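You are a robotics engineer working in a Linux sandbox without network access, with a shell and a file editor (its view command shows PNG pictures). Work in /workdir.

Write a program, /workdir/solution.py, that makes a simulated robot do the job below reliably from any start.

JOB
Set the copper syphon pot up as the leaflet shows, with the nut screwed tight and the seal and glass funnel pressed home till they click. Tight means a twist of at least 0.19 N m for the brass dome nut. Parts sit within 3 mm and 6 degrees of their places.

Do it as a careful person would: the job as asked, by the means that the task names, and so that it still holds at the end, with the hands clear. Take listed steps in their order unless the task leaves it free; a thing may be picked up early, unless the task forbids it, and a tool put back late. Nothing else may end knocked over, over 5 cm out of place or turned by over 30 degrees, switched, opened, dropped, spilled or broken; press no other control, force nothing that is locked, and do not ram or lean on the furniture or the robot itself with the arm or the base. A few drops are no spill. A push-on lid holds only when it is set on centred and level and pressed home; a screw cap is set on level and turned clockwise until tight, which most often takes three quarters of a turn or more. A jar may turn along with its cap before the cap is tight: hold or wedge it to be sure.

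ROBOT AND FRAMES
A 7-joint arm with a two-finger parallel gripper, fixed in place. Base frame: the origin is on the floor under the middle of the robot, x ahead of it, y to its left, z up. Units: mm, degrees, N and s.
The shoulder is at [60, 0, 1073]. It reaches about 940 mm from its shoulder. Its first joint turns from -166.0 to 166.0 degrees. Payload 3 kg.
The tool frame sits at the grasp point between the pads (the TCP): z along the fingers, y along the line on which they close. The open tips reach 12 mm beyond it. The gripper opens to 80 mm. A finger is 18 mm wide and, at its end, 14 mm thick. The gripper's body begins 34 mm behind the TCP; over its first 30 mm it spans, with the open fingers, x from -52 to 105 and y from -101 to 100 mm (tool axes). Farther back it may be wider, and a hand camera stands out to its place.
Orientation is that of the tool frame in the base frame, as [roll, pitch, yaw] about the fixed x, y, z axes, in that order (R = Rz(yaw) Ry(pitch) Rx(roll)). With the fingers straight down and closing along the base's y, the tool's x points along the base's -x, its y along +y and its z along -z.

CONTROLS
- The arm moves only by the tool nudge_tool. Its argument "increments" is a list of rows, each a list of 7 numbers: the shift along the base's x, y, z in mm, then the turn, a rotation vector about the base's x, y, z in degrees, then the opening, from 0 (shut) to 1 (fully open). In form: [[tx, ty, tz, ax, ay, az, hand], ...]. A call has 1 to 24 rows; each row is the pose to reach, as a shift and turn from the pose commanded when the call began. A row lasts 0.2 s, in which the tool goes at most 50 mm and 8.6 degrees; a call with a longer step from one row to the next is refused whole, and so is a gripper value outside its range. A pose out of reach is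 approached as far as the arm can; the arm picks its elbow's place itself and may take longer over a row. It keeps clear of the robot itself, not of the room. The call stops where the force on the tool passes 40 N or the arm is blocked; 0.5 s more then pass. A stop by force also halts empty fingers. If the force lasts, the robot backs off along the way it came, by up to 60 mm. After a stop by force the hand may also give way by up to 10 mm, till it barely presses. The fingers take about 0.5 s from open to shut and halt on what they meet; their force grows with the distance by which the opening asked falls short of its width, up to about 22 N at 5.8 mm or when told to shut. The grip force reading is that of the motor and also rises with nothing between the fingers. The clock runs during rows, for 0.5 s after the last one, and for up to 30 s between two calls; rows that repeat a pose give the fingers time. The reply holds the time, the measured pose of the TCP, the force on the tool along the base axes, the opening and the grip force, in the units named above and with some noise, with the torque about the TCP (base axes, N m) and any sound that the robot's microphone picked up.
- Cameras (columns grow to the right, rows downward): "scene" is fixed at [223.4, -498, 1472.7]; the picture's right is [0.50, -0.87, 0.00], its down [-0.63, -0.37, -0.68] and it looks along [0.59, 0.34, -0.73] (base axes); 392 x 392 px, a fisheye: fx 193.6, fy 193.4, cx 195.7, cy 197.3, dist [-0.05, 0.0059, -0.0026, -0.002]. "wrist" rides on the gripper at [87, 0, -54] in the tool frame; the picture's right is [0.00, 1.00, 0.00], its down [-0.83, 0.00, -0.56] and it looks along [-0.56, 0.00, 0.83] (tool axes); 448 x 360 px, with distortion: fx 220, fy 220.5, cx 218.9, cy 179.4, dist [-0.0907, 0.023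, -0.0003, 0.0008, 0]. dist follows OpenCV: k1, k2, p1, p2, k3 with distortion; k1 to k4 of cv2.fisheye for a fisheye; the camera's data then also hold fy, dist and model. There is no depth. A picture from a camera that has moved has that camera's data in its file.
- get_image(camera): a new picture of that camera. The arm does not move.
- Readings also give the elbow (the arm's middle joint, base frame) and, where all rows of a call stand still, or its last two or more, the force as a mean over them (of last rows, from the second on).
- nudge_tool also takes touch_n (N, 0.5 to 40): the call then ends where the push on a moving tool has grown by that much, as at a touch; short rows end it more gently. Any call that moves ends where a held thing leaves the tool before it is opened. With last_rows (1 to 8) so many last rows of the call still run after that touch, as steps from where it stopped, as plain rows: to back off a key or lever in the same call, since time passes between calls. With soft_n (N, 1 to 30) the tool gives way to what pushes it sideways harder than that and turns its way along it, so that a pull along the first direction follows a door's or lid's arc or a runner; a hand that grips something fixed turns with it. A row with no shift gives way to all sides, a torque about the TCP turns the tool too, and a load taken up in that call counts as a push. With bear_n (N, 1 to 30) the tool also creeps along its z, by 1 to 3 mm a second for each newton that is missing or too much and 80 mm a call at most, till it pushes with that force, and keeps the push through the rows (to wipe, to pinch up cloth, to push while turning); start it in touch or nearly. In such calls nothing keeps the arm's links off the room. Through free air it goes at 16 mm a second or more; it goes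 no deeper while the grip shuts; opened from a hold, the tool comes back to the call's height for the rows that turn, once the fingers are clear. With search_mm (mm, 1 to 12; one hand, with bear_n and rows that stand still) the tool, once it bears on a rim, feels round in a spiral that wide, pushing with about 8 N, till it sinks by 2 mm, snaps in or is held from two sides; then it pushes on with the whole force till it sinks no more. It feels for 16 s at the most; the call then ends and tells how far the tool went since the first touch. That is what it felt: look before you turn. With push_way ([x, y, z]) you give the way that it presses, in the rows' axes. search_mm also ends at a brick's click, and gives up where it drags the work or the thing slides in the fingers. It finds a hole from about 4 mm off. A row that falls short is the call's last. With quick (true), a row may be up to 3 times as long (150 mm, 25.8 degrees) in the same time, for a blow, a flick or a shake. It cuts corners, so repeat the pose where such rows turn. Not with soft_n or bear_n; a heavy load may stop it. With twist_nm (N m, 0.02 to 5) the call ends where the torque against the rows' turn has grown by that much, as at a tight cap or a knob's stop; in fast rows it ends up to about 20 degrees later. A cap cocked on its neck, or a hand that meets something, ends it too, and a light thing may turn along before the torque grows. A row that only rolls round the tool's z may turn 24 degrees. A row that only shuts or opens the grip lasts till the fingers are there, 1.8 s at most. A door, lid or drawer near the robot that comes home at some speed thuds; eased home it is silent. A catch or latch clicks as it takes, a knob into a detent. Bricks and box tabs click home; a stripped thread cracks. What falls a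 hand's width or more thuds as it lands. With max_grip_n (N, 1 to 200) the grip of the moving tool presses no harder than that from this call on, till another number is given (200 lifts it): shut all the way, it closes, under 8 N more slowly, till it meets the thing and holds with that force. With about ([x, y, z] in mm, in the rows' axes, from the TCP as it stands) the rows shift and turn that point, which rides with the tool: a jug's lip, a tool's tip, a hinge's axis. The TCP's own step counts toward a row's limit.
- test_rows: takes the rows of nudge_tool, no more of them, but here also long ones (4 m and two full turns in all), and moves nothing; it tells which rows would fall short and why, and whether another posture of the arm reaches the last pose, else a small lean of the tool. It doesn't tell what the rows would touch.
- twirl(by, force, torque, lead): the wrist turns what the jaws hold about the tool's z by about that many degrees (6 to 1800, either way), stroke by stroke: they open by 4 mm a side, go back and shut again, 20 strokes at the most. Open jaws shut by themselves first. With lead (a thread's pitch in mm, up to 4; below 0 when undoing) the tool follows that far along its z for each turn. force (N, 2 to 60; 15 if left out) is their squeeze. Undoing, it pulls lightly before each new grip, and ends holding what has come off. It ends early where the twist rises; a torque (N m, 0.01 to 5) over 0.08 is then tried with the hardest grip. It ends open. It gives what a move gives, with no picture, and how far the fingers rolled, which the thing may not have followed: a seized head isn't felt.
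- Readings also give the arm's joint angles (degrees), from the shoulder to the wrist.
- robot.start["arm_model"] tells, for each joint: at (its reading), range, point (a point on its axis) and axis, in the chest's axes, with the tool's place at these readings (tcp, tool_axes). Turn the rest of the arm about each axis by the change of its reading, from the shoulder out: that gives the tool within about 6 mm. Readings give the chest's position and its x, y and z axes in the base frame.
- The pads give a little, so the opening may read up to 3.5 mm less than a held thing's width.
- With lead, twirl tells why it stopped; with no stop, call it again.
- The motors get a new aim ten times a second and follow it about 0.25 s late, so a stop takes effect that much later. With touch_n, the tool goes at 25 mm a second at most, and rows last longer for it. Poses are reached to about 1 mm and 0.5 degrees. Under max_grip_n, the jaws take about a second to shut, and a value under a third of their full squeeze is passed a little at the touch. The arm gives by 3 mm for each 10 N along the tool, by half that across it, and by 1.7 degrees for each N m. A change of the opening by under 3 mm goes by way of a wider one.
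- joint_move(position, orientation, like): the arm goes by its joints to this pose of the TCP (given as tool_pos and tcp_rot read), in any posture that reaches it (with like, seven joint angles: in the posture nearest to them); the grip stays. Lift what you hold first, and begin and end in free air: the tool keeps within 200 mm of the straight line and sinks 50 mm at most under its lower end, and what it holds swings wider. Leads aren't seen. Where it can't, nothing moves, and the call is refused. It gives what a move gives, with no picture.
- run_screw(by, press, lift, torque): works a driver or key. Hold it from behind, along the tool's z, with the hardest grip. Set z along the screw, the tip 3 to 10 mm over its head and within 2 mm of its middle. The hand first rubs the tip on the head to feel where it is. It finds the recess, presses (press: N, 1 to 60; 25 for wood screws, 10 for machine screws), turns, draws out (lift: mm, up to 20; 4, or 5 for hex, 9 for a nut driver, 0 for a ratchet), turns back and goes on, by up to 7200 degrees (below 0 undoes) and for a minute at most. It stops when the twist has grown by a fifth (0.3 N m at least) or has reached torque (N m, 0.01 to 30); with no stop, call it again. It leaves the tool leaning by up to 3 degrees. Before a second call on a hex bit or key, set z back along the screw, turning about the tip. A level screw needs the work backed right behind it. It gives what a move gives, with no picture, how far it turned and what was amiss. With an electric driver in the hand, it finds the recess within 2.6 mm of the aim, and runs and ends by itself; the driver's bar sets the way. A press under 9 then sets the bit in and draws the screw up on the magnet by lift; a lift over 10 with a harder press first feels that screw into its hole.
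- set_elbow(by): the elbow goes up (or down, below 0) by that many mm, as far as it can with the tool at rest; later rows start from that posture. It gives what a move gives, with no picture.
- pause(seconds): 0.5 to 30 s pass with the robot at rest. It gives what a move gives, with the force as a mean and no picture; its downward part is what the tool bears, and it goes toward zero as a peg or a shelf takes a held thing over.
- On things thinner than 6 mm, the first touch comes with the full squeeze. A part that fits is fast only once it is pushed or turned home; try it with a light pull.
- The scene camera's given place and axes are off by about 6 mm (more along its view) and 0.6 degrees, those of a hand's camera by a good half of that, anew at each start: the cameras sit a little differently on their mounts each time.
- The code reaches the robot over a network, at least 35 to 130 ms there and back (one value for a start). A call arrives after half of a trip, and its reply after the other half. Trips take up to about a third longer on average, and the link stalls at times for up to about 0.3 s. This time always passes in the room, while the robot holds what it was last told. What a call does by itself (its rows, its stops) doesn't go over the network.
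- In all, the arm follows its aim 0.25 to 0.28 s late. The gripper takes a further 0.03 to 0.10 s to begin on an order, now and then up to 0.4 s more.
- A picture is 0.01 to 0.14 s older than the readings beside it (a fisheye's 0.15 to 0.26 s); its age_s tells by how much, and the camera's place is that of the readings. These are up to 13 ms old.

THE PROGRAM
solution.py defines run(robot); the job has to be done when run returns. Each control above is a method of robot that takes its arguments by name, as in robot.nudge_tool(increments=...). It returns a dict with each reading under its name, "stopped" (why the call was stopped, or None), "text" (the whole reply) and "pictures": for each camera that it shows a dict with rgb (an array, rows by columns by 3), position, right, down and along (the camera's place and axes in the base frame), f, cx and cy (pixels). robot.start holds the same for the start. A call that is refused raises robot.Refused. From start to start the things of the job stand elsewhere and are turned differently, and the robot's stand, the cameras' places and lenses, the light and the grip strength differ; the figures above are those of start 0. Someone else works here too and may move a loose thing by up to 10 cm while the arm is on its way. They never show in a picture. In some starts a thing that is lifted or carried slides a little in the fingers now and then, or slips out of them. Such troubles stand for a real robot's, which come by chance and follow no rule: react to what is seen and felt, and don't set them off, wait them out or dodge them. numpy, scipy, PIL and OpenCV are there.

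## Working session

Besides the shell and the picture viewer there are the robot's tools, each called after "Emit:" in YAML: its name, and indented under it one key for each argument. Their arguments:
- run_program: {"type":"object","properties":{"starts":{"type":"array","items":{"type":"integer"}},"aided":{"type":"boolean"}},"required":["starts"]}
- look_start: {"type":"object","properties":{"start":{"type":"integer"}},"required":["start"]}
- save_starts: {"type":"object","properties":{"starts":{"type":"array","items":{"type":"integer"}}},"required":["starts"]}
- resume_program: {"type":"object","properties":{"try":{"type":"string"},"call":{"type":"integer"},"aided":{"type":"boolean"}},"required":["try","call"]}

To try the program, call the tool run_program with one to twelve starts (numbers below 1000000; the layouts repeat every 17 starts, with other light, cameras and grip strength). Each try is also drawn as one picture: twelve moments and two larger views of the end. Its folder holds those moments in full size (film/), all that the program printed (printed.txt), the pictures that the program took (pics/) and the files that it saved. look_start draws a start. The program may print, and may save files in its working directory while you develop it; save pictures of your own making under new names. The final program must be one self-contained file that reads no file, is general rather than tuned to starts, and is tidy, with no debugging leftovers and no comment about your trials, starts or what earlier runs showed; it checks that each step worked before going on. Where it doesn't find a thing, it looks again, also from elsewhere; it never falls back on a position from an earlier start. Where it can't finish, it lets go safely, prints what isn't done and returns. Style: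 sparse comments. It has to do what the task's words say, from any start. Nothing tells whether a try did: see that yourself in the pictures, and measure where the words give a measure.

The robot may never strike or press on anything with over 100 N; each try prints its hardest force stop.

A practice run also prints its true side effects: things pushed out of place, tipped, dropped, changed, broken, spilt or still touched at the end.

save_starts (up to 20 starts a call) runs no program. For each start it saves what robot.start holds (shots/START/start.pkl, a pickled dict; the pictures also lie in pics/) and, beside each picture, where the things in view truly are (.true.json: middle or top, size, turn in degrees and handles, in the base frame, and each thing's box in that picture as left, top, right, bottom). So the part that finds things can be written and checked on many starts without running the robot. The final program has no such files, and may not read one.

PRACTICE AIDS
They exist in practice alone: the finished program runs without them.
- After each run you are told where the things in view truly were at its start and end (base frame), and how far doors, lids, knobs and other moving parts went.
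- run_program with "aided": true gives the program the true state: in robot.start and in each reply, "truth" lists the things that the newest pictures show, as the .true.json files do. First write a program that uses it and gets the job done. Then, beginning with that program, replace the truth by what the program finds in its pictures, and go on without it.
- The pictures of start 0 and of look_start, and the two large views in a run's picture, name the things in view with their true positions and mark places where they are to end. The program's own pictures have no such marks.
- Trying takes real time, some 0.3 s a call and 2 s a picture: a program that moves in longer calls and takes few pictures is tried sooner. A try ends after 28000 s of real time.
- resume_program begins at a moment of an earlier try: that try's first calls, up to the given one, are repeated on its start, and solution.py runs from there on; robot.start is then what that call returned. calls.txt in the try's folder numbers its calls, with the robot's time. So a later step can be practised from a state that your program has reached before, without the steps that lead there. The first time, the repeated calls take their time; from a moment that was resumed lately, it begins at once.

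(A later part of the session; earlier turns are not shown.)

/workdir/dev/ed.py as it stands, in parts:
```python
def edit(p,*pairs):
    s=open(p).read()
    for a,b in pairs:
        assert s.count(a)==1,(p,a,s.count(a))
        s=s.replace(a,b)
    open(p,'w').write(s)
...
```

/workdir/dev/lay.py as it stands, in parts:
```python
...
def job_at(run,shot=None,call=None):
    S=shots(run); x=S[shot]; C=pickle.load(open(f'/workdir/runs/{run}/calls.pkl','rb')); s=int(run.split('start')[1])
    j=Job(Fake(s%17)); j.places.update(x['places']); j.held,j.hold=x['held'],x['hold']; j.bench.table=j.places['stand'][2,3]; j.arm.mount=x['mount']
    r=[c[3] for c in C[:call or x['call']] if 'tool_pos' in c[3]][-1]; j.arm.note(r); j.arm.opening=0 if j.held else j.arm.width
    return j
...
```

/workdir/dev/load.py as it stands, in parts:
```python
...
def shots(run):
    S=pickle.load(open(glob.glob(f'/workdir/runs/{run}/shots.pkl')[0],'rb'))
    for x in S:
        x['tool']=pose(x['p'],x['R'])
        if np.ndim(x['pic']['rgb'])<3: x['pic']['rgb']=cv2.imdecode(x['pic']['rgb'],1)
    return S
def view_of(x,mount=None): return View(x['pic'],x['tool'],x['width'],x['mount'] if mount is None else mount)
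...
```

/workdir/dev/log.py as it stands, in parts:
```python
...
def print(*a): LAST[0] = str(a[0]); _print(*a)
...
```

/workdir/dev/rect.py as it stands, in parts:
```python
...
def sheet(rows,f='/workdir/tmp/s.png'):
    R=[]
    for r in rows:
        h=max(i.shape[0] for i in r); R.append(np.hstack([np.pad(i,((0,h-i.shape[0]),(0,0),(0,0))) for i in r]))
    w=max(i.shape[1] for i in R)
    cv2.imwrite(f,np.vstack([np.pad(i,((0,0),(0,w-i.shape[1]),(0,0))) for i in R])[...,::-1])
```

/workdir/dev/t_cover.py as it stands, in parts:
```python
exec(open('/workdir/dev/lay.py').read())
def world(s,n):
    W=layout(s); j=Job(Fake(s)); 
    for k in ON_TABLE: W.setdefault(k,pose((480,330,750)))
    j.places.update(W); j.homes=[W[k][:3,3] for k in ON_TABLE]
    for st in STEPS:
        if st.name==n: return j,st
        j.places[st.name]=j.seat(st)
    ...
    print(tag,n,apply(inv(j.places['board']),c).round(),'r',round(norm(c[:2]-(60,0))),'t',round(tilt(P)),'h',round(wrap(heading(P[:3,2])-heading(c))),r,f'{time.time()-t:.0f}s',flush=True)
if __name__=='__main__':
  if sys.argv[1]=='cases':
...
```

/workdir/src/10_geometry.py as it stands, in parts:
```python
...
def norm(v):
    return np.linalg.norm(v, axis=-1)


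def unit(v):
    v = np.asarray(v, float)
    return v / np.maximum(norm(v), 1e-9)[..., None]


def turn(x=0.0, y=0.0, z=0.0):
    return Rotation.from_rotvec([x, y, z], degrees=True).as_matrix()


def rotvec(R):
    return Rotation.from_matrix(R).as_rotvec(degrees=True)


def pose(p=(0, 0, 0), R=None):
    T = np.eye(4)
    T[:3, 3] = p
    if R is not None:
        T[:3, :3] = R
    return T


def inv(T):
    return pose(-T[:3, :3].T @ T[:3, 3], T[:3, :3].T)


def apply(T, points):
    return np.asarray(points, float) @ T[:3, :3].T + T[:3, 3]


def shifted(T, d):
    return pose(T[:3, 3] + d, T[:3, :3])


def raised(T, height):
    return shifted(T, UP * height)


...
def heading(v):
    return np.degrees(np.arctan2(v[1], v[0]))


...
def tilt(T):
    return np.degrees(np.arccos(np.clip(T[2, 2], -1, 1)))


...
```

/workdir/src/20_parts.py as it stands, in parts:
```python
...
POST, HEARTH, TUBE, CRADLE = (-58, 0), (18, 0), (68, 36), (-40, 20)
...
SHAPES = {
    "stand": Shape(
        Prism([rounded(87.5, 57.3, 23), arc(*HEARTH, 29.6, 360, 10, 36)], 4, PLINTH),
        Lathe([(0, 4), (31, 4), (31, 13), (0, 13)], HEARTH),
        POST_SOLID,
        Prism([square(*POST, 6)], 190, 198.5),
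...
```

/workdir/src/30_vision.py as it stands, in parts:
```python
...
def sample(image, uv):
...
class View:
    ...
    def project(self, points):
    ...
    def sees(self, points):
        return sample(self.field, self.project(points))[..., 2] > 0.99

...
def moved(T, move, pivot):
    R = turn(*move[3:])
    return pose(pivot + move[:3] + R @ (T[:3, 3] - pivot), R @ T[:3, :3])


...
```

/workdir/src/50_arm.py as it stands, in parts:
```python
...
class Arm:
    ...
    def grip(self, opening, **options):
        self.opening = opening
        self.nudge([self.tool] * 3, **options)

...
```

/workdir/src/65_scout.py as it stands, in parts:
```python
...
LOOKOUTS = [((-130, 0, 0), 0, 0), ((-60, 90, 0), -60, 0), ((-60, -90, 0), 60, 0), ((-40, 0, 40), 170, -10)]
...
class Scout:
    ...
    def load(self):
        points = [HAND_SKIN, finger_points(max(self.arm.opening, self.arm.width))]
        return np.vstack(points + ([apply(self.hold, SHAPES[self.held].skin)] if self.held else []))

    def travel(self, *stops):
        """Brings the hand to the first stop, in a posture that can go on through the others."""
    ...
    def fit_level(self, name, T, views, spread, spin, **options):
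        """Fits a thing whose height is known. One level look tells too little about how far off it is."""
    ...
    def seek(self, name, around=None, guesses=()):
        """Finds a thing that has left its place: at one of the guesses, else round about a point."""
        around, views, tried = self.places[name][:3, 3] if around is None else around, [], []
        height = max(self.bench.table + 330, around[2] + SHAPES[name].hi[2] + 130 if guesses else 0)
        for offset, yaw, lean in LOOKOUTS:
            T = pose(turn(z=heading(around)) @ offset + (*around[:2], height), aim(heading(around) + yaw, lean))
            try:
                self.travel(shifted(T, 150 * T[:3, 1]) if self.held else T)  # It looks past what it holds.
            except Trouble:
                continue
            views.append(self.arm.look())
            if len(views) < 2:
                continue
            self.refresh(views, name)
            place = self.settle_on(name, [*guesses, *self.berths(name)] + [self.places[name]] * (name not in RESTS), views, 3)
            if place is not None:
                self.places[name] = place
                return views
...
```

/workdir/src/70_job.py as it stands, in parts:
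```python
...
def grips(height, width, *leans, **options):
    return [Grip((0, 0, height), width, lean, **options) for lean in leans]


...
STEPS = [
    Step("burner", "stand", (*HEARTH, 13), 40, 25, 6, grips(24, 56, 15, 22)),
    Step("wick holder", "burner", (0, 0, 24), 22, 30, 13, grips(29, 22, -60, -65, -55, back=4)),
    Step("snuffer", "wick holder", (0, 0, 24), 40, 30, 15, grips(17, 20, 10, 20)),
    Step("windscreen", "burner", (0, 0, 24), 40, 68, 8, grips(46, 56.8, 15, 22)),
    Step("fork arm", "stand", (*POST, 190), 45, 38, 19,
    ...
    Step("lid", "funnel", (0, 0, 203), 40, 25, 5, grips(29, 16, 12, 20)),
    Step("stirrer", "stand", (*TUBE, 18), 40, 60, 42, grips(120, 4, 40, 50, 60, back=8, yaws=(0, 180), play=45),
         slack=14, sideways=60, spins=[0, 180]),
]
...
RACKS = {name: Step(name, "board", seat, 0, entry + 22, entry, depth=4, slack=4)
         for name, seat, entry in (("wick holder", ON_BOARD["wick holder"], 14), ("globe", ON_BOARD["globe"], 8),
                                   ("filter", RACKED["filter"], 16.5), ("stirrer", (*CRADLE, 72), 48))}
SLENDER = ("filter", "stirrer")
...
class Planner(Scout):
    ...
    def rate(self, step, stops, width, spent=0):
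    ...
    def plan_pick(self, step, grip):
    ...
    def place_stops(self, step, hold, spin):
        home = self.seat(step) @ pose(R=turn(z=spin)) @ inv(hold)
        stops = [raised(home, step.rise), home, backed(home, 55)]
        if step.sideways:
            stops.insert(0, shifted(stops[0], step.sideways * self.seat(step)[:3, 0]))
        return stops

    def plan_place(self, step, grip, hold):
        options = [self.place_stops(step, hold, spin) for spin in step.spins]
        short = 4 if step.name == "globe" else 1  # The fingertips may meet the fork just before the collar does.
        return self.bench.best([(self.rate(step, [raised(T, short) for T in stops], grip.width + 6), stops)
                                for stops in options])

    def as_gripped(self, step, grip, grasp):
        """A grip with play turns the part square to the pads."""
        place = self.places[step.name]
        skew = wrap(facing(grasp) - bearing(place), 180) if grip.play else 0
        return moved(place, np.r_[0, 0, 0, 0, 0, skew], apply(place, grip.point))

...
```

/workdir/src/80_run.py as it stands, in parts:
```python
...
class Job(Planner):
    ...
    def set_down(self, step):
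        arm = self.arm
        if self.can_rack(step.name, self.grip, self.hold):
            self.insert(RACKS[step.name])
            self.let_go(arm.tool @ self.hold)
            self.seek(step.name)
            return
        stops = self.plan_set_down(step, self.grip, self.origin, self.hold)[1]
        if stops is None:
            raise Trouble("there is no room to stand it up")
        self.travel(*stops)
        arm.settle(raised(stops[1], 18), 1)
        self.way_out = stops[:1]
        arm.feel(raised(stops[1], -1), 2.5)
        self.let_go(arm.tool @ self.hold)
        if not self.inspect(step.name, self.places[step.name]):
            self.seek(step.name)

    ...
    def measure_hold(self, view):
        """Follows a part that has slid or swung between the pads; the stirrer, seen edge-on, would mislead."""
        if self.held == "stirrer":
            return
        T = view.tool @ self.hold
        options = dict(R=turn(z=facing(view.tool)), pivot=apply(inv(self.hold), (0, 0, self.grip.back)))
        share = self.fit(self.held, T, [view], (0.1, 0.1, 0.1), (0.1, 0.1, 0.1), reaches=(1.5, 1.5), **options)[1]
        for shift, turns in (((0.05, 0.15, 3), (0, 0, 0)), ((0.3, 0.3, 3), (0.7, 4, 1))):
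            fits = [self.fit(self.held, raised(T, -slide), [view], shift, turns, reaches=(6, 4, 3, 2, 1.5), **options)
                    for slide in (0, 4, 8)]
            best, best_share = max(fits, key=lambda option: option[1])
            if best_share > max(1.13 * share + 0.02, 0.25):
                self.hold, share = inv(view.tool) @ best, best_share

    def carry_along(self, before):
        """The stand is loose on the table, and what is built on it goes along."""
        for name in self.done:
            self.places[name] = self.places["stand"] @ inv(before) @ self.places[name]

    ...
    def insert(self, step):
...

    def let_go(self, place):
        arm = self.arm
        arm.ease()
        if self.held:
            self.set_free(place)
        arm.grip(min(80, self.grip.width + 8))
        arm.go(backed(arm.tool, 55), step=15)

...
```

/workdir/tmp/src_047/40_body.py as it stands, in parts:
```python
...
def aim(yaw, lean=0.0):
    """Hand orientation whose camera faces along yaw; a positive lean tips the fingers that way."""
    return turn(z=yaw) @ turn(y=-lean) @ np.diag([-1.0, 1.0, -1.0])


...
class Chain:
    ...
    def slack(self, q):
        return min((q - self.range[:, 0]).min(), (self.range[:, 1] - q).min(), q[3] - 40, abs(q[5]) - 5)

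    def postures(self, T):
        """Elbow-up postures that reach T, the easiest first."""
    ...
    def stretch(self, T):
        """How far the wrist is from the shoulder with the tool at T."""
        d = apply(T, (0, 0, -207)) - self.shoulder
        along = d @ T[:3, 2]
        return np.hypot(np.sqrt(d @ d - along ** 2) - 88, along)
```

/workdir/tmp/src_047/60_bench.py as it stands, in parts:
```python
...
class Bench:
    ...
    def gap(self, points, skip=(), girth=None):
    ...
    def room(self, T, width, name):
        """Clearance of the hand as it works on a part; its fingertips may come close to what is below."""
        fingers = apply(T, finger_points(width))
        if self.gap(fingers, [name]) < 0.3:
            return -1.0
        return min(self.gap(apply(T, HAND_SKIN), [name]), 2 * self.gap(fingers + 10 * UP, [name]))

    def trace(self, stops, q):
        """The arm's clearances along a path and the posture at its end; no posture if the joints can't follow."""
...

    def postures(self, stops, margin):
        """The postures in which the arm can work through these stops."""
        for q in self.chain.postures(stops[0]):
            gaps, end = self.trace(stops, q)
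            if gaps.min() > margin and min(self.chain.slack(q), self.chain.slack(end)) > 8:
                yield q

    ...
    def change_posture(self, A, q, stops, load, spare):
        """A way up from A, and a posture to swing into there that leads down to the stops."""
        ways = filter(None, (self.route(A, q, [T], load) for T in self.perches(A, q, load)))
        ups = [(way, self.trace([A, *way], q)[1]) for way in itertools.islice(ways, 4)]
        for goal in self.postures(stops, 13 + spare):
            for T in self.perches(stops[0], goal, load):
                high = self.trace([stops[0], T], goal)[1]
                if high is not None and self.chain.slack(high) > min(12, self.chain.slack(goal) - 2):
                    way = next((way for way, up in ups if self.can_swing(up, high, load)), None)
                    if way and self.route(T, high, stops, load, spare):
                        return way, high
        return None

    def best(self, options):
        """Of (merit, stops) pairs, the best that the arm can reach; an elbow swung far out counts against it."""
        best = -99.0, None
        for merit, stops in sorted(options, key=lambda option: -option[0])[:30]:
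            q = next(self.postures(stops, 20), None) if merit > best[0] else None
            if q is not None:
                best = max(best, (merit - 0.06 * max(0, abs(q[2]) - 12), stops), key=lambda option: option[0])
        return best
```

```bash
cd /workdir; cat > dev/hits.py <<'EOF'
exec(open('/workdir/dev/lay.py').read())
for run in sys.argv[1:]:
    S=shots(run); C=pickle.load(open(f'/workdir/runs/{run}/calls.pkl','rb')); last={}
    for i,x in enumerate(S):
        for n in ('board','stand'):
            t=x['truth'].get(n)
            if t:
                if n in last and (norm(np.subtract(t['centre'],last[n][1]['centre']))>4 or abs(t['yaw']-last[n][1]['yaw'])>3): print(run,n,'shots',last[n][0],i,'calls',S[last[n][0]]['call'],x['call'],x['name'],last[n][1]['centre'],last[n][1]['yaw'],'->',t['centre'],t['yaw'],t['tilt'])
                if t['name'] in x['fresh'] or n not in last: last[n]=(i,t)
EOF
python3 dev/hits.py $(cd runs; ls -d 049*); g(){ awk -v a=$2 -v b=$3 -F'[][]' '$2>=a && $2<=b' runs/049_start$1/log.txt | cut -c1-170; }; echo 136; g 136 415 450 | grep -v joint_move
```

```text
049_start128 board shots 140 141 calls 688 701 stirrer rack [431.0, 742.0, 810.0] -21.0 -> [429.0, 698.0, 810.0] -9.0 0
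049_start130 board shots 154 155 calls 757 772 stirrer rack [391.0, 711.0, 810.0] -26.0 -> [366.0, 669.0, 810.0] -6.0 0
049_start131 board shots 138 139 calls 708 725 stirrer rack [425.0, 704.0, 810.0] -40.0 -> [396.0, 656.0, 810.0] -23.0 0
049_start131 board shots 145 146 calls 759 771 stirrer rack [396.0, 656.0, 810.0] -23.0 -> [356.0, 607.0, 810.0] 3.0 0
049_start132 board shots 141 142 calls 656 665 stirrer rack [366.0, 714.0, 810.0] -44.0 -> [364.0, 657.0, 810.0] -37.0 0
049_start133 stand shots 26 27 calls 157 164 fork arm place [535.0, 493.0, 854.0] -45.0 -> [537.0, 502.0, 854.0] -42.0 0
049_start142 stand shots 33 34 calls 215 221 nut place [535.0, 493.0, 854.0] -45.0 -> [527.0, 483.0, 854.0] -52.0 0
049_start142 board shots 143 144 calls 712 727 stirrer rack [377.0, 717.0, 810.0] -47.0 -> [341.0, 652.0, 810.0] -42.0 0
136
[415] SEEK filter
[417]   shot 71
[418] == filter REGROUP filter: the filter is not found t 842.10
[419] SEEK stand
[421]   shot 72
[424]   shot 73
[425] see board err [-0.2, 0.6, 0.0] tilt 0.0/0 yaw -25.6/-25.0 q 0.83
[425] see lid err [-0.4, 0.8, -0.4] tilt 0.0/0 q 0.71
[425] see stand err [0.3, 0.5, 2.6] tilt 0.0/0 yaw -45.4/-47.0 q 0.57
[425] ## found stand err [0.3, 0.5, 2.6] tilt 0.0/0 yaw -45.4/-47.0 [535.0, 494.0, 854.0] tilt 0 yaw -47.0 h 0.00
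[425] SEEK filter
[427]   shot 74
[428] ## FAILED filter
[429] == lid pick  t 862.80
[434]   shot 75
[435] see lid err [-0.1, 0.0, -0.4] tilt 0.0/0 q 0.78 0.78 0.78 0.78 0.79
[445]   shot 76
[447] picked 16.10 lean 12 back 0.00 at 29.00 yaws None yaw 28.30 q 0.66
[447] == lid place  t 888.60
[448]    nudge_tool {} [600.1, 435.5, 1146.4] F [-0.1, -0.5, 0.4] w 0.00 stopped in row 22: the held thing left the tool; the commanded pose is thud, thud 
[448] == lid REGROUP lid: it slipped out of the fingers t 894.40
[449] SEEK stand
```

```bash
cd /workdir; g(){ echo "--- $1"; awk -v a=$2 -v b=$3 -F'[][]' '$2>=a && $2<=b' runs/049_start$1/log.txt | cut -c1-175; }; g 132 640 666; python3 - <<'EOF'
import pickle
C=pickle.load(open('/workdir/runs/049_start132/calls.pkl','rb'))
for i in range(656,665):
    r=C[i][3]; print(i+1,C[i][0],r.get('tool_pos'),r.get('wrist_force'),r.get('width'))
EOF
g 133 140 172 | grep -v shot; g 142 178 222 | grep -v shot; g 130 30 75 | grep -v shot
```

```text
--- 132
[640]   shot 139
[641] see stirrer err [-0.8, 0.4, -0.5] tilt 90.1/90 yaw -108.7/-109.0 q 0.81 0.80 0.81 0.80 0.81
[650]   shot 140
[653] picked 8.90 lean -10 back 9.67 at 67.00 yaws (0,) yaw 161.27 q 0.63
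[653] == stirrer set_down  t 1600.40
[653] == stirrer rack [267.0, 634.0, 795.0] tilt 90 yaw -109.0
[656]   shot 141
[657] hold err [0.2, 0.5, 0.9] tilt 0.3/0 yaw 172.5/172.0 [65.7, 0.0, 21.4] q 
[657] follow stand err [0.4, -0.5, 2.6] tilt 0.0/0 yaw -46.9/-47.0 q 0.00
[657] follow board err [0.4, -0.4, -0.0] tilt 0.0/0 yaw -43.9/-44.0 q 0.35
[660] depth -7.48 off [0.1, 0.4]
[660] depth after -7.48
[662] SEEK stirrer
[663]    nudge_tool {} [322.5, 666.1, 989.5] F [-2.8, 0.1, 2.0] w 17.90 stopped in row 10: the held thing left the tool; the commanded pose is  
[665]   shot 142
657 get_image None None None
658 nudge_tool [351.2, 745.9, 945.0] [-0.9, -0.4, -0.2] 8.9
659 nudge_tool [351.5, 746.2, 897.7] [0.4, 0.1, -0.1] 8.9
660 nudge_tool [351.6, 746.2, 882.9] [0.4, -0.7, 0.4] 8.9
661 nudge_tool [351.5, 746.3, 883.4] [0.2, 0.2, 1.4] 21.5
662 nudge_tool [350.9, 692.6, 892.8] [-0.5, 1.8, -0.6] 21.5
663 nudge_tool [322.5, 666.1, 989.5] [-2.8, 0.1, 2.0] 17.9
664 nudge_tool [246.1, 739.3, 1079.0] [0.1, 0.5, -0.4] 17.9
665 pause [246.0, 739.3, 1079.1] [0.5, 0.0, 0.2] 17.9
--- 133
[148] picked 67.30 lean 0 back 0.00 at 12.80 yaws (90, -90) yaw 33.30 q 0.57
[148] == fork arm place  t 259.70
[151] hold err [1.0, 0.4, -0.5] tilt 0.1/0 yaw -44.2/-44.0 [-0.8, 20.0, 12.4] q 0.55 0.57 0.14 0.29 0.60 0.17 0.30
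[151] follow stand err [0.5, 0.2, 2.6] tilt 0.0/0 yaw -44.8/-45.0 q 0.58
[156]    nudge_tool {'touch_n': 3} [508.0, 519.7, 958.3] F [2.4, 1.9, -2.1] w 67.30 stopped in row 12: the force on the tool changed by as much as was ask  
[156] depth 6.01 off [-0.1, 0.3]
[158] hold err [0.7, 0.8, -0.4] tilt 0.4/0 yaw -45.1/-45.0 [-0.8, 20.0, 12.4] q 0.54 0.55 0.12 0.27 0.58 0.19 0.29
[159]    nudge_tool {'bear_n': 3} [507.7, 519.4, 955.8] F [3.28, 1.3, 0.02] w 67.30   
[160]    nudge_tool {'bear_n': 6, 'search_mm': 3} [508.7, 527.0, 952.4] F [0.05, 1.1, 4.51] w 67.40 stopped in row 8: it sank and bears again, or is held from two sides;   
[160] depth after 0.25
[160] release 0.25
[165] follow stand err [-2.2, -4.2, 2.6] tilt 0.0/0 yaw -46.0/-42.0 q 0.37
[165] see fork arm NONE q 0.27
[165] == fork arm REGROUP fork arm: it does not sit in its place t 300.60
[166] SEEK stand
[172] see board err [0.5, -0.4, 0.0] tilt 0.0/0 yaw -45.7/-46.0 q 0.72
[172] see lid err [0.0, 1.0, -0.4] tilt 0.0/0 q 0.59
[172] see seal err [0.1, -0.1, 0.0] tilt 0.0/0 q 0.64
[172] see nut err [-0.6, -1.3, 0.0] tilt 0.0/0 q 0.46
[172] see stand err [0.2, -0.4, 2.6] tilt 0.0/0 yaw -42.1/-42.0 q 0.57
[172] ## found stand err [0.2, -0.4, 2.6] tilt 0.0/0 yaw -42.1/-42.0 [537.0, 502.0, 854.0] tilt 0 yaw -42.0 h 0.00
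[172] SEEK fork arm
--- 142
[184] picked 24.90 lean 0 back 0.00 at 15.00 yaws None yaw 43.20 q 0.65
[184] == nut place  t 303.00
[188] hold err [0.1, 0.2, -0.3] tilt 0.4/0 [0.2, 0.0, 14.5] q 0.62 0.65 0.16 0.14 0.66 0.11 0.14
[188] follow stand err [0.8, 0.6, 2.6] tilt 0.0/0 yaw -44.7/-45.0 q 0.59
[193]    nudge_tool {'touch_n': 3} [493.6, 534.9, 971.0] F [0.5, 1.0, 0.5] w 24.90 stopped in row 7: the force on the tool changed by as much as was aske  
[193] depth 7.50 off [-1.0, 0.4]
[193] depth after 7.50
[194]    nudge_tool {'bear_n': 5} [493.6, 535.0, 971.0] F [-1.05, -1.03, 4.54] w 24.90   
[195]    nudge_tool {'bear_n': 6} [495.1, 534.1, 970.3] F [1.7, -1.1, 4.5] w 24.90   
[195] roll -120.00 moment -0.01 grip 35.90 q7 52.00 [495.1, 534.1, 970.3]
[196] nut yaw before -101.00
[197]    twirl {'by': 1000, 'force': 20, 'torque': 0.22, 'lead': 1.25} [494.5, 533.8, 966.9] F [-0.04, -0.12, -0.2] w 39.40   950.00
[202]    twirl {'by': 1000, 'force': 20, 'torque': 0.22, 'lead': 1.25} [494.3, 534.2, 964.1] F [-0.14, 0.09, 0.04] w 39.20   900.00
[207]    twirl {'by': 1000, 'force': 20, 'torque': 0.22, 'lead': 1.25} [495.1, 533.5, 964.3] F [0.03, -0.29, -0.03] w 39.70 the twist at the wrist rose to the torque asked for
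[210] follow stand err [0.5, 0.9, 2.6] tilt 0.0/0 yaw -44.3/-45.0 q 0.55
[212] clasp [494.2, 534.6, 964.1] [0.7, 0.7, -0.3] nutyaw 1.00 -45.00
[213] roll -100.00 moment 0.01 grip 0.00 q7 61.30 [494.3, 534.2, 964.0]
[216] follow stand err [0.8, 1.1, 2.6] tilt 0.0/0 yaw -44.6/-45.0 q 0.62
[218] clasp [494.5, 535.2, 962.6] [-0.6, -0.5, 0.0] nutyaw -8.00 -45.00
[219] roll -100.00 moment -0.01 grip 0.10 q7 69.80 [494.5, 535.8, 962.8]
[222] follow stand err [7.4, 7.6, 2.6] tilt 0.0/0 yaw -42.8/-52.0 q 0.35
--- 130
[36] picked 55.50 lean 15 back 0.00 at 24.00 yaws None yaw -37.83 q 0.57
[36] == burner place  t 81.20
[40] hold err [0.0, 1.0, 0.6] tilt 0.3/0 [6.8, -0.1, 23.3] q 0.59 0.59 0.17 0.20 0.59 0.20 0.20
[40] follow stand err [0.0, 0.4, 2.6] tilt 0.0/0 yaw -44.9/-45.0 q 0.60
[42]    nudge_tool {'touch_n': 3} [546.9, 480.9, 800.9] F [0.1, -0.6, 0.6] w 55.00 stopped in row 2: the force on the tool changed by as much as was aske  
[42] depth 13.60 off [-0.5, -0.2]
[44] hold err [-4.6, 3.6, 9.7] tilt 0.2/9 [6.8, -0.1, 23.3] q 0.13 0.16 0.14 0.23 0.19 0.18 0.25
[45]    nudge_tool {'bear_n': 3} [546.9, 481.0, 800.8] F [-0.48, -0.18, 1.93] w 55.00   
[46]    nudge_tool {'bear_n': 6, 'search_mm': 3} [546.2, 481.1, 800.9] F [-0.83, 1.01, 4.61] w 54.90 stopped in row 8: it sank and bears again, or is held from two sides;   
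[47]    nudge_tool {'touch_n': 3} [546.1, 481.2, 800.8] F [-0.3, -0.7, -0.4] w 54.90 stopped in row 3: the force on the tool changed by as much as was aske  
[47] == burner REGROUP burner: it does not go in t 107.00
[48] SEEK stand
[55] see board no truth q 0.45
[55] see lid err [0.2, -0.0, -0.4] tilt 0.0/0 q 0.68
[55] see fork arm err [0.3, 0.2, 0.5] tilt 0.0/0 yaw -43.4/-43.0 q 0.44
[55] see seal err [-1.2, 0.7, 0.0] tilt 0.0/0 q 0.73
[55] see nut err [-0.9, -0.1, 0.0] tilt 0.0/0 q 0.59
[55] see snuffer err [-0.6, -0.4, 0.5] tilt 0.0/0 q 0.42
[55] see stand err [-0.3, -0.4, 2.6] tilt 0.0/0 yaw -45.1/-45.0 q 0.70
[55] ## found stand err [-0.3, -0.4, 2.6] tilt 0.0/0 yaw -45.1/-45.0 [535.0, 493.0, 854.0] tilt 0 yaw -45.0 h 0.00
[55] == burner place  t 124.00
[58] hold err [-5.1, 3.5, 9.3] tilt 0.4/9 [6.8, -0.1, 23.3] q 0.09 0.16 0.17 0.20 0.14 0.17 0.21
[58] follow stand err [0.1, 0.2, 2.6] tilt 0.0/0 yaw -44.9/-45.0 q 0.60
[61]    nudge_tool {'touch_n': 3} [547.5, 480.8, 800.7] F [-0.2, 0.0, 0.2] w 54.90 stopped in row 2: the force on the tool changed by as much as was aske  
[61] depth 13.40 off [0.1, -0.0]
[63] hold err [-5.5, 3.3, 9.7] tilt 0.2/9 [6.8, -0.1, 23.3] q 0.12 0.15 0.14 0.22 0.17 0.20 0.24
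[64]    nudge_tool {'bear_n': 3} [547.1, 481.0, 800.6] F [1.06, 1.94, 1.65] w 54.90   
[65]    nudge_tool {'bear_n': 6, 'search_mm': 3} [539.4, 484.3, 797.5] F [0.55, 1.63, 4.76] w 54.10   
[66]    nudge_tool {'touch_n': 3} [539.7, 483.9, 797.0] F [4.3, 1.5, 0.4] w 54.10 stopped in row 3: the force on the tool changed by as much as was aske  
[66] == burner REGROUP burner: it does not go in t 156.30
[75]    nudge_tool {'touch_n': 3} [623.3, 383.7, 784.3] F [-0.1, -0.2, -0.2] w 54.10 stopped in row 17: the force on the tool changed by as much as was ask  
```

```bash
cd /workdir; cat > /tmp/a.py <<'EOF'
exec(open('/workdir/dev/lay.py').read())
for run,shot in (('049_start136',71),('049_start136',74)):
  j=job_at(run,shot); print(j.places['filter'][:3,3],j.arm.joints,j.arm.tool[:3,3])
  around=j.places['filter'][:3,3]
  for offset,yaw,lean in LOOKOUTS:
    T=pose(turn(z=heading(around))@offset+(*around[:2],1080),aim(heading(around)+yaw,lean)); print(T[:3,3],j.arm.chain.stretch(T),j.bench.gap(apply(T,j.load())))
EOF
python3 /tmp/a.py;  g(){ echo "--- $1"; awk -v a=$2 -v b=$3 -F'[][]' '$2>=a && $2<=b' runs/049_start$1/log.txt | cut -c1-175; }; grep -A22 "== funnel place" runs/049_start131/log.txt | grep -v shot | head -24 | cut -c1-175; grep -A12 "== stirrer pick" runs/049_start133/log.txt | cut -c1-175;  awk "/## drop stirrer/{p=1} p" runs/049_start134/log.txt | grep -vE "shot|joint_move|see (lid|snuffer|windscreen|board)|found stand|see stand" | cut -c1-175 | tail -50
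```

```text
[414.28 769.16 854.17] [ 92.8  37.7 -40.2  71.2  23.9  79.4  -7.4] [ 353.2  653.9 1079.1]
[ 352.63  654.71 1080.  ] 664.6337196710504 60.0
[ 306.59  759.02 1080.  ] 741.7005992635709 60.0
[ 465.06  673.66 1080.  ] 730.235343107525 60.0
[ 395.31  733.95 1120.  ] 724.9142241892514 60.0
[414.28 769.16 854.17] [ 89.7  36.2 -34.9  71.3  20.1  78.7  -5.3] [ 352.2  654.2 1080.3]
[ 352.63  654.71 1080.  ] 664.6337196710504 60.0
[ 306.59  759.02 1080.  ] 741.7005992635709 60.0
[ 465.06  673.66 1080.  ] 730.235343107525 60.0
[ 395.31  733.95 1120.  ] 724.9142241892514 60.0
[320] == funnel place  t 662.00
[323] hold err [-1.6, -1.2, 0.8] tilt 1.4/0 [78.0, -2.0, 183.9] q 0.21 0.19 0.14 0.12 0.38 0.32 0.24
[323] follow stand err [-0.2, -1.1, 2.6] tilt 0.0/0 yaw -45.4/-45.0 q 0.24
[323] follow seal err [0.2, -0.3, 0.0] tilt 0.0/0 q 0.64
[328]    nudge_tool {'touch_n': 3} [546.9, 479.7, 1170.2] F [0.2, 1.5, 0.2] w 70.70 stopped in row 5: the force on the tool changed by as much as was aske  
[328] depth 98.39 off [1.7, 1.6]
[330] hold err [-0.9, -0.1, 0.9] tilt 0.5/1 [78.0, -2.0, 183.9] q 0.39 0.40 0.25 0.24 0.43 0.29 0.27
[331]    nudge_tool {'bear_n': 3} [546.8, 480.3, 1170.0] F [-0.08, -0.11, 1.77] w 70.70   
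[332]    nudge_tool {'bear_n': 6, 'search_mm': 3} [545.2, 481.2, 1170.0] F [0.02, -0.4, 4.78] w 70.80   
[333]    nudge_tool {'touch_n': 3} [544.7, 481.1, 1169.8] F [-0.1, -1.2, 0.0] w 70.80 stopped in row 3: the force on the tool changed by as much as was aske  
[333] == funnel REGROUP funnel: it does not go in t 696.30
[334] SEEK stand
[340] see board no truth q 0.64
[340] see stand err [-0.5, -0.6, 2.6] tilt 0.0/0 yaw -45.3/-45.0 q 0.58
[340] ## found stand err [-0.5, -0.6, 2.6] tilt 0.0/0 yaw -45.3/-45.0 [535.0, 494.0, 854.0] tilt 0 yaw -45.0 h 0.00
[340] == funnel place  t 708.30
[343] hold err [-1.8, -1.2, 0.5] tilt 0.4/1 [77.0, -0.7, 184.1] q 0.33 0.29 0.17 0.18 0.42 0.27 0.27
[343] follow stand err [-0.5, -0.6, 2.6] tilt 0.0/0 yaw -45.3/-45.0 q 0.20
[343] follow seal err [-0.4, -0.4, 0.0] tilt 0.0/0 q 0.61
[348]    nudge_tool {'touch_n': 3} [544.3, 480.8, 1167.9] F [0.0, 0.0, -1.5] w 70.60 stopped in row 7: the force on the tool changed by as much as was aske  
[348] depth 96.35 off [-1.4, 0.7]
[350] hold err [-1.6, -1.1, 0.6] tilt 0.3/1 [77.0, -0.7, 184.1] q 0.43 0.42 0.27 0.26 0.45 0.34 0.29
[351]    nudge_tool {'bear_n': 3} [544.0, 481.0, 1163.8] F [0.12, -0.98, 0.17] w 70.60   
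[352]    nudge_tool {'bear_n': 6, 'search_mm': 3} [544.2, 480.7, 1084.5] F [0.15, -1.26, -0.59] w 70.60   
[459] == stirrer pick  t 938.60
[461]   shot 77
[462] see stirrer err [-0.2, 0.0, 0.0] tilt 0.0/0 yaw -43.9/-46.0 q 0.58
[472]   shot 78
[475] picked 4.00 lean 50 back 8 at 120.00 yaws (0, 180) yaw -14.80 q 0.60
[475] == stirrer place  t 961.80
[475] Traceback (most recent call last):
  File "solution.py", line 1875, in run
    try: _run(Spy(robot))
         ~~~~^^^^^^^^^^^^
  File "solution.py", line 1912, in _run
    try: job.do(step); _print('##', step.name, 'ok', state(step.name))
         ~~~~~~^^^^^^
[558] ## drop stirrer [371.4, 651.0, 917.6]
[559]    nudge_tool {} [373.1, 646.1, 1043.9] F [0.33, -0.16, 0.04] w 18.00  thud 
[560] == stirrer REGROUP stirrer: dropped t 1277.40
[561] SEEK stand
[567] SEEK stirrer
[573] see stirrer err [67.9, 77.2, 86.0] tilt 0.0/87 yaw 32.9/-150.0 q 0.63 0.41 0.17 0.11 0.18 0.00 0.00 0.01
[573] ## found stirrer err [67.9, 77.2, 86.0] tilt 0.0/87 yaw 32.9/-150.0 [306.0, 700.0, 759.0] tilt 87 yaw -150.0 h 0.00
[573] == stirrer pick  t 1299.60
[576] see stirrer err [67.2, 78.7, 86.0] tilt 0.0/87 yaw 34.1/-150.0 q 0.54
[590] picked 4.10 lean 60 back 8 at 120.00 yaws (0, 180) yaw 23.11 q 0.29
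[590] == stirrer place  t 1327.00
[598] hold err [343.3, -273.9, 139.3] tilt 0.1/87 yaw 133.7/-150.0 [104.0, 0.5, 68.0] q 
[598] follow stand err [0.1, 0.9, 2.6] tilt 0.0/0 yaw -45.9/-46.0 q 0.50
[604] hold err [301.5, -230.1, 128.0] tilt 0.2/87 yaw 133.9/-150.0 [104.0, 0.5, 68.0] q 
[604] follow stand err [0.1, 0.8, 2.6] tilt 0.0/0 yaw -45.7/-46.0 q 0.37
[610] depth -7.79 off [0.5, 1.0]
[610] depth after -7.79
[610] release -7.79
[614] follow stand err [-0.1, 0.5, 2.6] tilt 0.0/0 yaw -45.7/-46.0 q 0.59
[614] see stirrer err [303.1, -229.0, 79.0] tilt 0.0/87 yaw -46.3/-150.0 q 0.47
[614] placed err [303.1, -229.0, 79.0] tilt 0.0/87 yaw -46.3/-150.0 off seat [1.0, 1.1, 0.0] q 
[614] real 1395.34 cpu 207.96
```

```bash
cd /workdir; cat > /tmp/a.py <<'EOF'
exec(open('/workdir/dev/lay.py').read())
j=job_at('049_start133',78); st=STEPS[-1]; x=shots('049_start133')[78]; v=view_of(x)
h=inv(v.tool)@j.fit_level('stirrer',v.tool@j.hold,[v],0.7,1)[0]; print(j.hold[:3,3],h[:3,3],rotvec(h[:3,:3]@j.hold[:3,:3].T))
def rep(hold,g):
  for spin in st.spins:
    stops=[raised(T,1) for T in j.place_stops(st,hold,spin)]
    print('  ',spin,'stretch',[round(j.arm.chain.stretch(T)) for T in stops],'room',[round(j.bench.room(T,10,'stirrer'),1) for T in stops],j.rate(st,stops,10),[(q.round()[2],round(j.bench.trace(stops,q)[0].min()),round(j.arm.chain.slack(q))) for q in j.arm.chain.postures(stops[0])][:8])
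rep(j.hold,st.grips[1]); rep(h,st.grips[1])
j=job_at('049_start133',77)
for g in st.grips+grips(120,4,30,35,45,55,65,back=8,yaws=(0,180),play=45):
    m,s=j.plan_pick(st,g); print(g.lean,m)
    if s: rep(inv(s[1])@j.as_gripped(st,g,s[1]),g)
EOF
python3 /tmp/a.py
```

```text
[92.08  0.   85.81] [92.08 -0.07 85.81] [ 0.53 -0.    0.44]
   0 stretch [641, 646, 647, 652] room [np.float64(-11.8), -1.0, -1.0, -1.0] -99.0 [(np.float64(-3.0), -99, 4), (np.float64(-14.0), -99, 7), (np.float64(-25.0), -34, 10), (np.float64(-28.0), -34, 11), (np.float64(-45.0), -35, 19), (np.float64(-57.0), -34, 26), (np.float64(-82.0), -27, 16), (np.float64(-85.0), -26, 13)]
   180 stretch [706, 684, 684, 698] room [60.0, np.float64(19.0), np.float64(18.9), np.float64(53.8)] 13.573365014570868 [(np.float64(-0.0), 42, 6), (np.float64(11.0), 43, 7), (np.float64(-9.0), 42, 6), (np.float64(20.0), 43, 8), (np.float64(-14.0), 42, 6), (np.float64(26.0), 44, 8), (np.float64(38.0), 46, 9), (np.float64(-29.0), 42, 5)]
   0 stretch [639, 644, 645, 650] room [np.float64(-12.7), -1.0, -1.0, -1.0] -99.0 [(np.float64(-3.0), -99, 5), (np.float64(-14.0), -99, 7), (np.float64(-25.0), -34, 11), (np.float64(-28.0), -35, 12), (np.float64(-45.0), -35, 19), (np.float64(-57.0), -34, 26), (np.float64(-82.0), -27, 16), (np.float64(-85.0), -26, 13)]
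   180 stretch [708, 686, 686, 701] room [60.0, np.float64(19.2), np.float64(18.9), np.float64(54.0)] 13.259238937511565 [(np.float64(-0.0), 43, 5), (np.float64(11.0), 43, 5), (np.float64(-9.0), 42, 4), (np.float64(20.0), 44, 6), (np.float64(-14.0), 42, 4), (np.float64(26.0), 44, 6), (np.float64(38.0), 47, 7), (np.float64(50.0), 50, 7)]
40 13.937113927766925
   0 stretch [641, 644, 643, 647] room [np.float64(-6.6), -1.0, -1.0, -1.0] -99.0 [(np.float64(1.0), -28, 10), (np.float64(-9.0), -28, 12), (np.float64(12.0), -99, 7), (np.float64(-20.0), -28, 16), (np.float64(-24.0), -28, 17), (np.float64(16.0), -99, 6), (np.float64(-40.0), -28, 24), (np.float64(-52.0), -26, 32)]
   180 stretch [696, 676, 674, 686] room [60.0, np.float64(8.5), np.float64(15.8), np.float64(37.4)] 5.54730239417035 [(np.float64(-4.0), 15, 14), (np.float64(8.0), 16, 15), (np.float64(16.0), 17, 15), (np.float64(-13.0), 15, 14), (np.float64(22.0), 17, 15), (np.float64(-18.0), 15, 13), (np.float64(35.0), 20, 16), (np.float64(48.0), 24, 16)]
50 9.676891891206092
   0 stretch [641, 646, 646, 652] room [np.float64(-12.4), -1.0, -1.0, -1.0] -99.0 [(np.float64(-3.0), -99, 5), (np.float64(-14.0), -99, 7), (np.float64(-25.0), -35, 11), (np.float64(-28.0), -35, 11), (np.float64(-45.0), -35, 19), (np.float64(-57.0), -34, 26), (np.float64(-82.0), -27, 16), (np.float64(-84.0), -26, 13)]
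   180 stretch [706, 684, 684, 699] room [60.0, np.float64(18.7), np.float64(17.6), np.float64(53.6)] 13.110658331072244 [(np.float64(-0.0), 42, 6), (np.float64(11.0), 42, 7), (np.float64(-9.0), 42, 6), (np.float64(20.0), 43, 8), (np.float64(-14.0), 42, 6), (np.float64(26.0), 44, 8), (np.float64(38.0), 46, 8), (np.float64(-29.0), 42, 5)]
60 0.4971434627579936
   0 stretch [642, 649, 652, 659] room [np.float64(-21.3), -1.0, -1.0, -1.0] -99.0 [(np.float64(-30.0), -99, 6), (np.float64(-32.0), -99, 6), (np.float64(-49.0), -21, 14), (np.float64(-60.0), -19, 21), (np.float64(-90.0), -99, 5)]
   180 stretch [716, 692, 694, 712] room [60.0, np.float64(28.3), np.float64(20.3), 60.0] -99.0 []
30 13.938689513145189
   0 stretch [644, 644, 641, 644] room [np.float64(-6.5), -1.0, -1.0, -1.0] -99.0 [(np.float64(-5.0), -42, 18), (np.float64(5.0), -44, 15), (np.float64(-16.0), -39, 22), (np.float64(-19.0), -38, 23), (np.float64(16.0), -46, 12), (np.float64(20.0), -46, 12), (np.float64(-35.0), -34, 30), (np.float64(-47.0), -30, 37)]
   180 stretch [686, 669, 665, 675] room [np.float64(46.4), np.float64(-1.0), np.float64(6.2), np.float64(21.3)] -99.0 [(np.float64(3.0), -4, 21), (np.float64(-7.0), -4, 20), (np.float64(13.0), -4, 21), (np.float64(18.0), -3, 21), (np.float64(-17.0), -4, 20), (np.float64(32.0), -1, 22), (np.float64(-21.0), -4, 20), (np.float64(44.0), 3, 22)]
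35 13.937877750250175
   0 stretch [642, 644, 641, 645] room [np.float64(-6.5), np.float64(-6.2), -1.0, -1.0] -99.0 [(np.float64(3.0), -33, 13), (np.float64(-7.0), -30, 15), (np.float64(-18.0), -27, 19), (np.float64(-21.0), -26, 20), (np.float64(14.0), -35, 10), (np.float64(18.0), -99, 9), (np.float64(-38.0), -28, 27), (np.float64(-50.0), -28, 34)]
   180 stretch [691, 672, 669, 680] room [np.float64(51.1), np.float64(2.8), np.float64(11.2), np.float64(29.3)] 0.5518606814236067 [(np.float64(6.0), 4, 18), (np.float64(-5.0), 4, 17), (np.float64(15.0), 5, 19), (np.float64(20.0), 6, 19), (np.float64(-15.0), 4, 17), (np.float64(-19.0), 4, 17), (np.float64(34.0), 9, 19), (np.float64(46.0), 13, 19)]
45 13.071662165285233
   0 stretch [641, 645, 644, 649] room [np.float64(-6.8), -1.0, -1.0, -1.0] -99.0 [(np.float64(-1.0), -99, 7), (np.float64(-12.0), -26, 10), (np.float64(11.0), -99, 5), (np.float64(-23.0), -27, 13), (np.float64(-26.0), -27, 14), (np.float64(-42.0), -30, 22), (np.float64(-55.0), -33, 29), (np.float64(-79.0), -35, 21)]
   180 stretch [701, 680, 679, 692] room [60.0, np.float64(14.0), np.float64(16.8), np.float64(45.5)] 10.263524216654814 [(np.float64(-2.0), 28, 11), (np.float64(10.0), 29, 11), (np.float64(-11.0), 28, 10), (np.float64(18.0), 29, 12), (np.float64(24.0), 30, 12), (np.float64(-16.0), 28, 10), (np.float64(37.0), 33, 12), (np.float64(49.0), 37, 13)]
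55 5.476078780673287
   0 stretch [641, 647, 649, 655] room [np.float64(-18.4), -1.0, -1.0, -1.0] -99.0 [(np.float64(-15.0), -99, 5), (np.float64(-27.0), -32, 8), (np.float64(-30.0), -32, 9), (np.float64(-47.0), -29, 16), (np.float64(-58.0), -26, 24), (np.float64(-87.0), -19, 9)]
   180 stretch [711, 688, 689, 705] room [60.0, np.float64(23.5), np.float64(19.0), 60.0] 12.789764990423 [(np.float64(52.0), 60, 4)]
65 -4.150958669395012
   0 stretch [643, 650, 655, 663] room [np.float64(-21.4), -1.0, -1.0, -1.0] -99.0 [(np.float64(-33.0), -99, 4), (np.float64(-51.0), -14, 12), (np.float64(-62.0), -12, 19)]
   180 stretch [721, 696, 700, 718] room [60.0, np.float64(33.0), np.float64(21.7), 60.0] -99.0 []
```

```bash
cd /workdir; cat > /tmp/e.py <<'EOF'
exec(open('dev/ed.py').read())
edit('src/60_bench.py',
('def postures(self, stops, margin):','def postures(self, stops, spare):'),
('if gaps.min() > margin and min(self.chain.slack(q), self.chain.slack(end)) > 8:','if gaps.min() > 13 + spare and min(self.chain.slack(q), self.chain.slack(end)) > min(8, 4 + spare):'),
('self.postures(stops, 13 + spare)','self.postures(stops, spare)'),
('''        for merit, stops in sorted(options, key=lambda option: -option[0])[:30]:
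            q = next(self.postures(stops, 20), None) if merit > best[0] else None
''','''        for spare, (merit, stops) in itertools.product((7, 1), sorted(options, key=lambda option: -option[0])[:30]):
            merit -= 3 * (7 - spare)
            q = next(self.postures(stops, spare), None) if merit > best[0] else None
'''),
('the best that the arm can reach; an elbow swung far out counts against it."""','the best that the arm can reach; a cramped or twisted posture counts against it."""'))
edit('src/70_job.py',('grips(120, 4, 40, 50, 60,','grips(120, 4, 46, 40, 50, 60,'),('sideways=60, spins=[0, 180]','sideways=45, spins=[0, 180]'))
edit('src/65_scout.py',
('''            try:
                self.travel(shifted(T, 150 * T[:3, 1]) if self.held else T)  # It looks past what it holds.
''','''            T = shifted(T, 150 * T[:3, 1]) if self.held else T  # It looks past what it holds.
            while self.arm.chain.stretch(T) > 695:
                T = shifted(T, 10 * unit(self.arm.chain.shoulder - T[:3, 3]))
            try:
                self.travel(T)
'''))
edit('src/80_run.py',
('for slide in (0, 4, 8)]','for slide in (0, 4, 8, 12)]'),
('''            self.insert(RACKS[step.name])
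            self.let_go(arm.tool @ self.hold)''','''            self.insert(RACKS[step.name])
            self.let_go(arm.tool @ self.hold, 42 * (step.name in SLENDER))  # Its head slides down between the fingers.'''),
('''    def let_go(self, place):''','''    def let_go(self, place, opening=0):'''),
('arm.grip(min(80, self.grip.width + 8))','arm.grip(np.clip(self.grip.width + 8, opening, 80))'))
EOF
python3 /tmp/e.py
cat > dev/t_shift.py <<'EOF'
exec(open('/workdir/dev/t_cover.py').read().split("if __name__")[0])
for st in STEPS[int(sys.argv[1]):int(sys.argv[2])]:
    out=[]
    for d,a in [((0,0),0),((12,12),0),((20,20),0),((0,0),9),((0,0),-9),((0,0),-18),((-15,-15),0),((15,-15),0),((-15,15),0),((10,10),6),((10,10),-8)]:
        j,_=world(3,st.name); holds=[]
        for g in st.grips:
            s=j.plan_pick(st,g)[1]
            if s: holds.append((g,inv(s[1])@j.as_gripped(st,g,s[1])))
        b=j.places['stand']; j.done=[x.name for x in STEPS[:STEPS.index(st)]]; j.places['stand']=moved(b,np.r_[d,0,0,0,a],apply(b,(*POST,0))); j.carry_along(b)
        out.append('/'.join(f'{j.plan_place(st,g,h)[0]:.0f}' for g,h in holds))
    print(st.name,'  '.join(out),flush=True)
EOF
export OMP_NUM_THREADS=1 OPENBLAS_NUM_THREADS=1; timeout 550 python3 dev/t_shift.py 5 12 > /tmp/o1 &
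cat > /tmp/a.py <<'EOF'
exec(open('/workdir/dev/lay.py').read())
def tint2(shape,T,views):
    points=apply(T,shape.skin*[.6,.6,1]); c=np.vstack([sample(v.image,v.project(points))[v.sees(points)] for v in views])+4
    return np.median(np.log(c[:,[0,2]]/c[:,[1]]),0) if len(c)>10 else None
R={}
for f in sorted(glob.glob('/workdir/runs/04[79]*/shots.pkl')):
    run=f.split('/')[-2]; S=shots(run); seen={}
    for x in S:
        for n in ('filter','stirrer','wick holder'):
            T=x['places'].get(n); t=x['truth'].get(n)
            if T is not None and t and tilt(T)>25 and x['name'].startswith(n) and norm(apply(T,SHAPES[n].middle)-t['centre'])<2.5 and seen.get(n,0)<5:
                r=tint2(SHAPES[n],T,[view_of(x)])
                if r is not None: R.setdefault(n,[]).append(r); seen[n]=seen.get(n,0)+1
for n,r in R.items(): print(n,len(r),np.percentile(r,[5,25,50,75,95],axis=0).T)
ims=[]
for s in (128,130,134,131):
    S=shots(f'049_start{s}'); k=[i for i,x in enumerate(S) if x['name']=='filter REGROUP'][0]
    for i in (k+2,k+3,k+4,k+5):
        x=S[i]; v=view_of(x); uv=v.project(np.array(S[k+6]['truth']['filter']['centre'])); h=90*220/norm(v.eye-S[k+6]['truth']['filter']['centre']); sc=160/h
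        ims.append(cv2.warpAffine(v.rgb,np.array([[-sc,0,160+sc*uv[0]],[0,-sc,160+sc*uv[1]]]),(320,320),flags=cv2.INTER_CUBIC)); cv2.putText(ims[-1],f'{s} {i}',(3,14),0,.5,(255,255,0),1)
sheet(ims,4)
EOF
python3 /tmp/a.py; wait; cat /tmp/o1
```

```text
filter 28 [[ 0.03  0.05  0.07  0.12  0.18]
 [-0.29 -0.15 -0.13 -0.11 -0.08]]
stirrer 24 [[ 0.15  0.19  0.21  0.23  0.24]
 [-0.46 -0.43 -0.4  -0.38 -0.36]]
wick holder 5 [[ 0.05  0.06  0.08  0.09  0.13]
 [-0.23 -0.19 -0.15 -0.14 -0.13]]
nut 18  18  18  18  18  18  18  18  18  18  18
globe 18/18/18  18/18/18  18/18/18  18/18/18  18/18/18  18/18/18  18/18/18  18/18/18  18/18/18  18/18/18  18/18/18
seal 18  18  18  18  18  18  18  18  18  18  18
funnel 18/18  18/18  18/18  18/18  18/18  18/18  18/18  18/18  18/18  18/18  18/18
filter 15  15  15  15  15  15  15  15  15  15  15
lid 18/18  18/18  18/18  18/18  18/18  18/18  18/18  18/18  18/18  18/18  18/18
stirrer 11/3/12/14  11/3/11/-8  7/2/-10/-99  -99/-99/-99/-99  12/4/12/15  12/3/13/15  11/3/12/15  11/3/12/13  11/3/12/15  -99/-99/-99/-99  12/4/12/15
```

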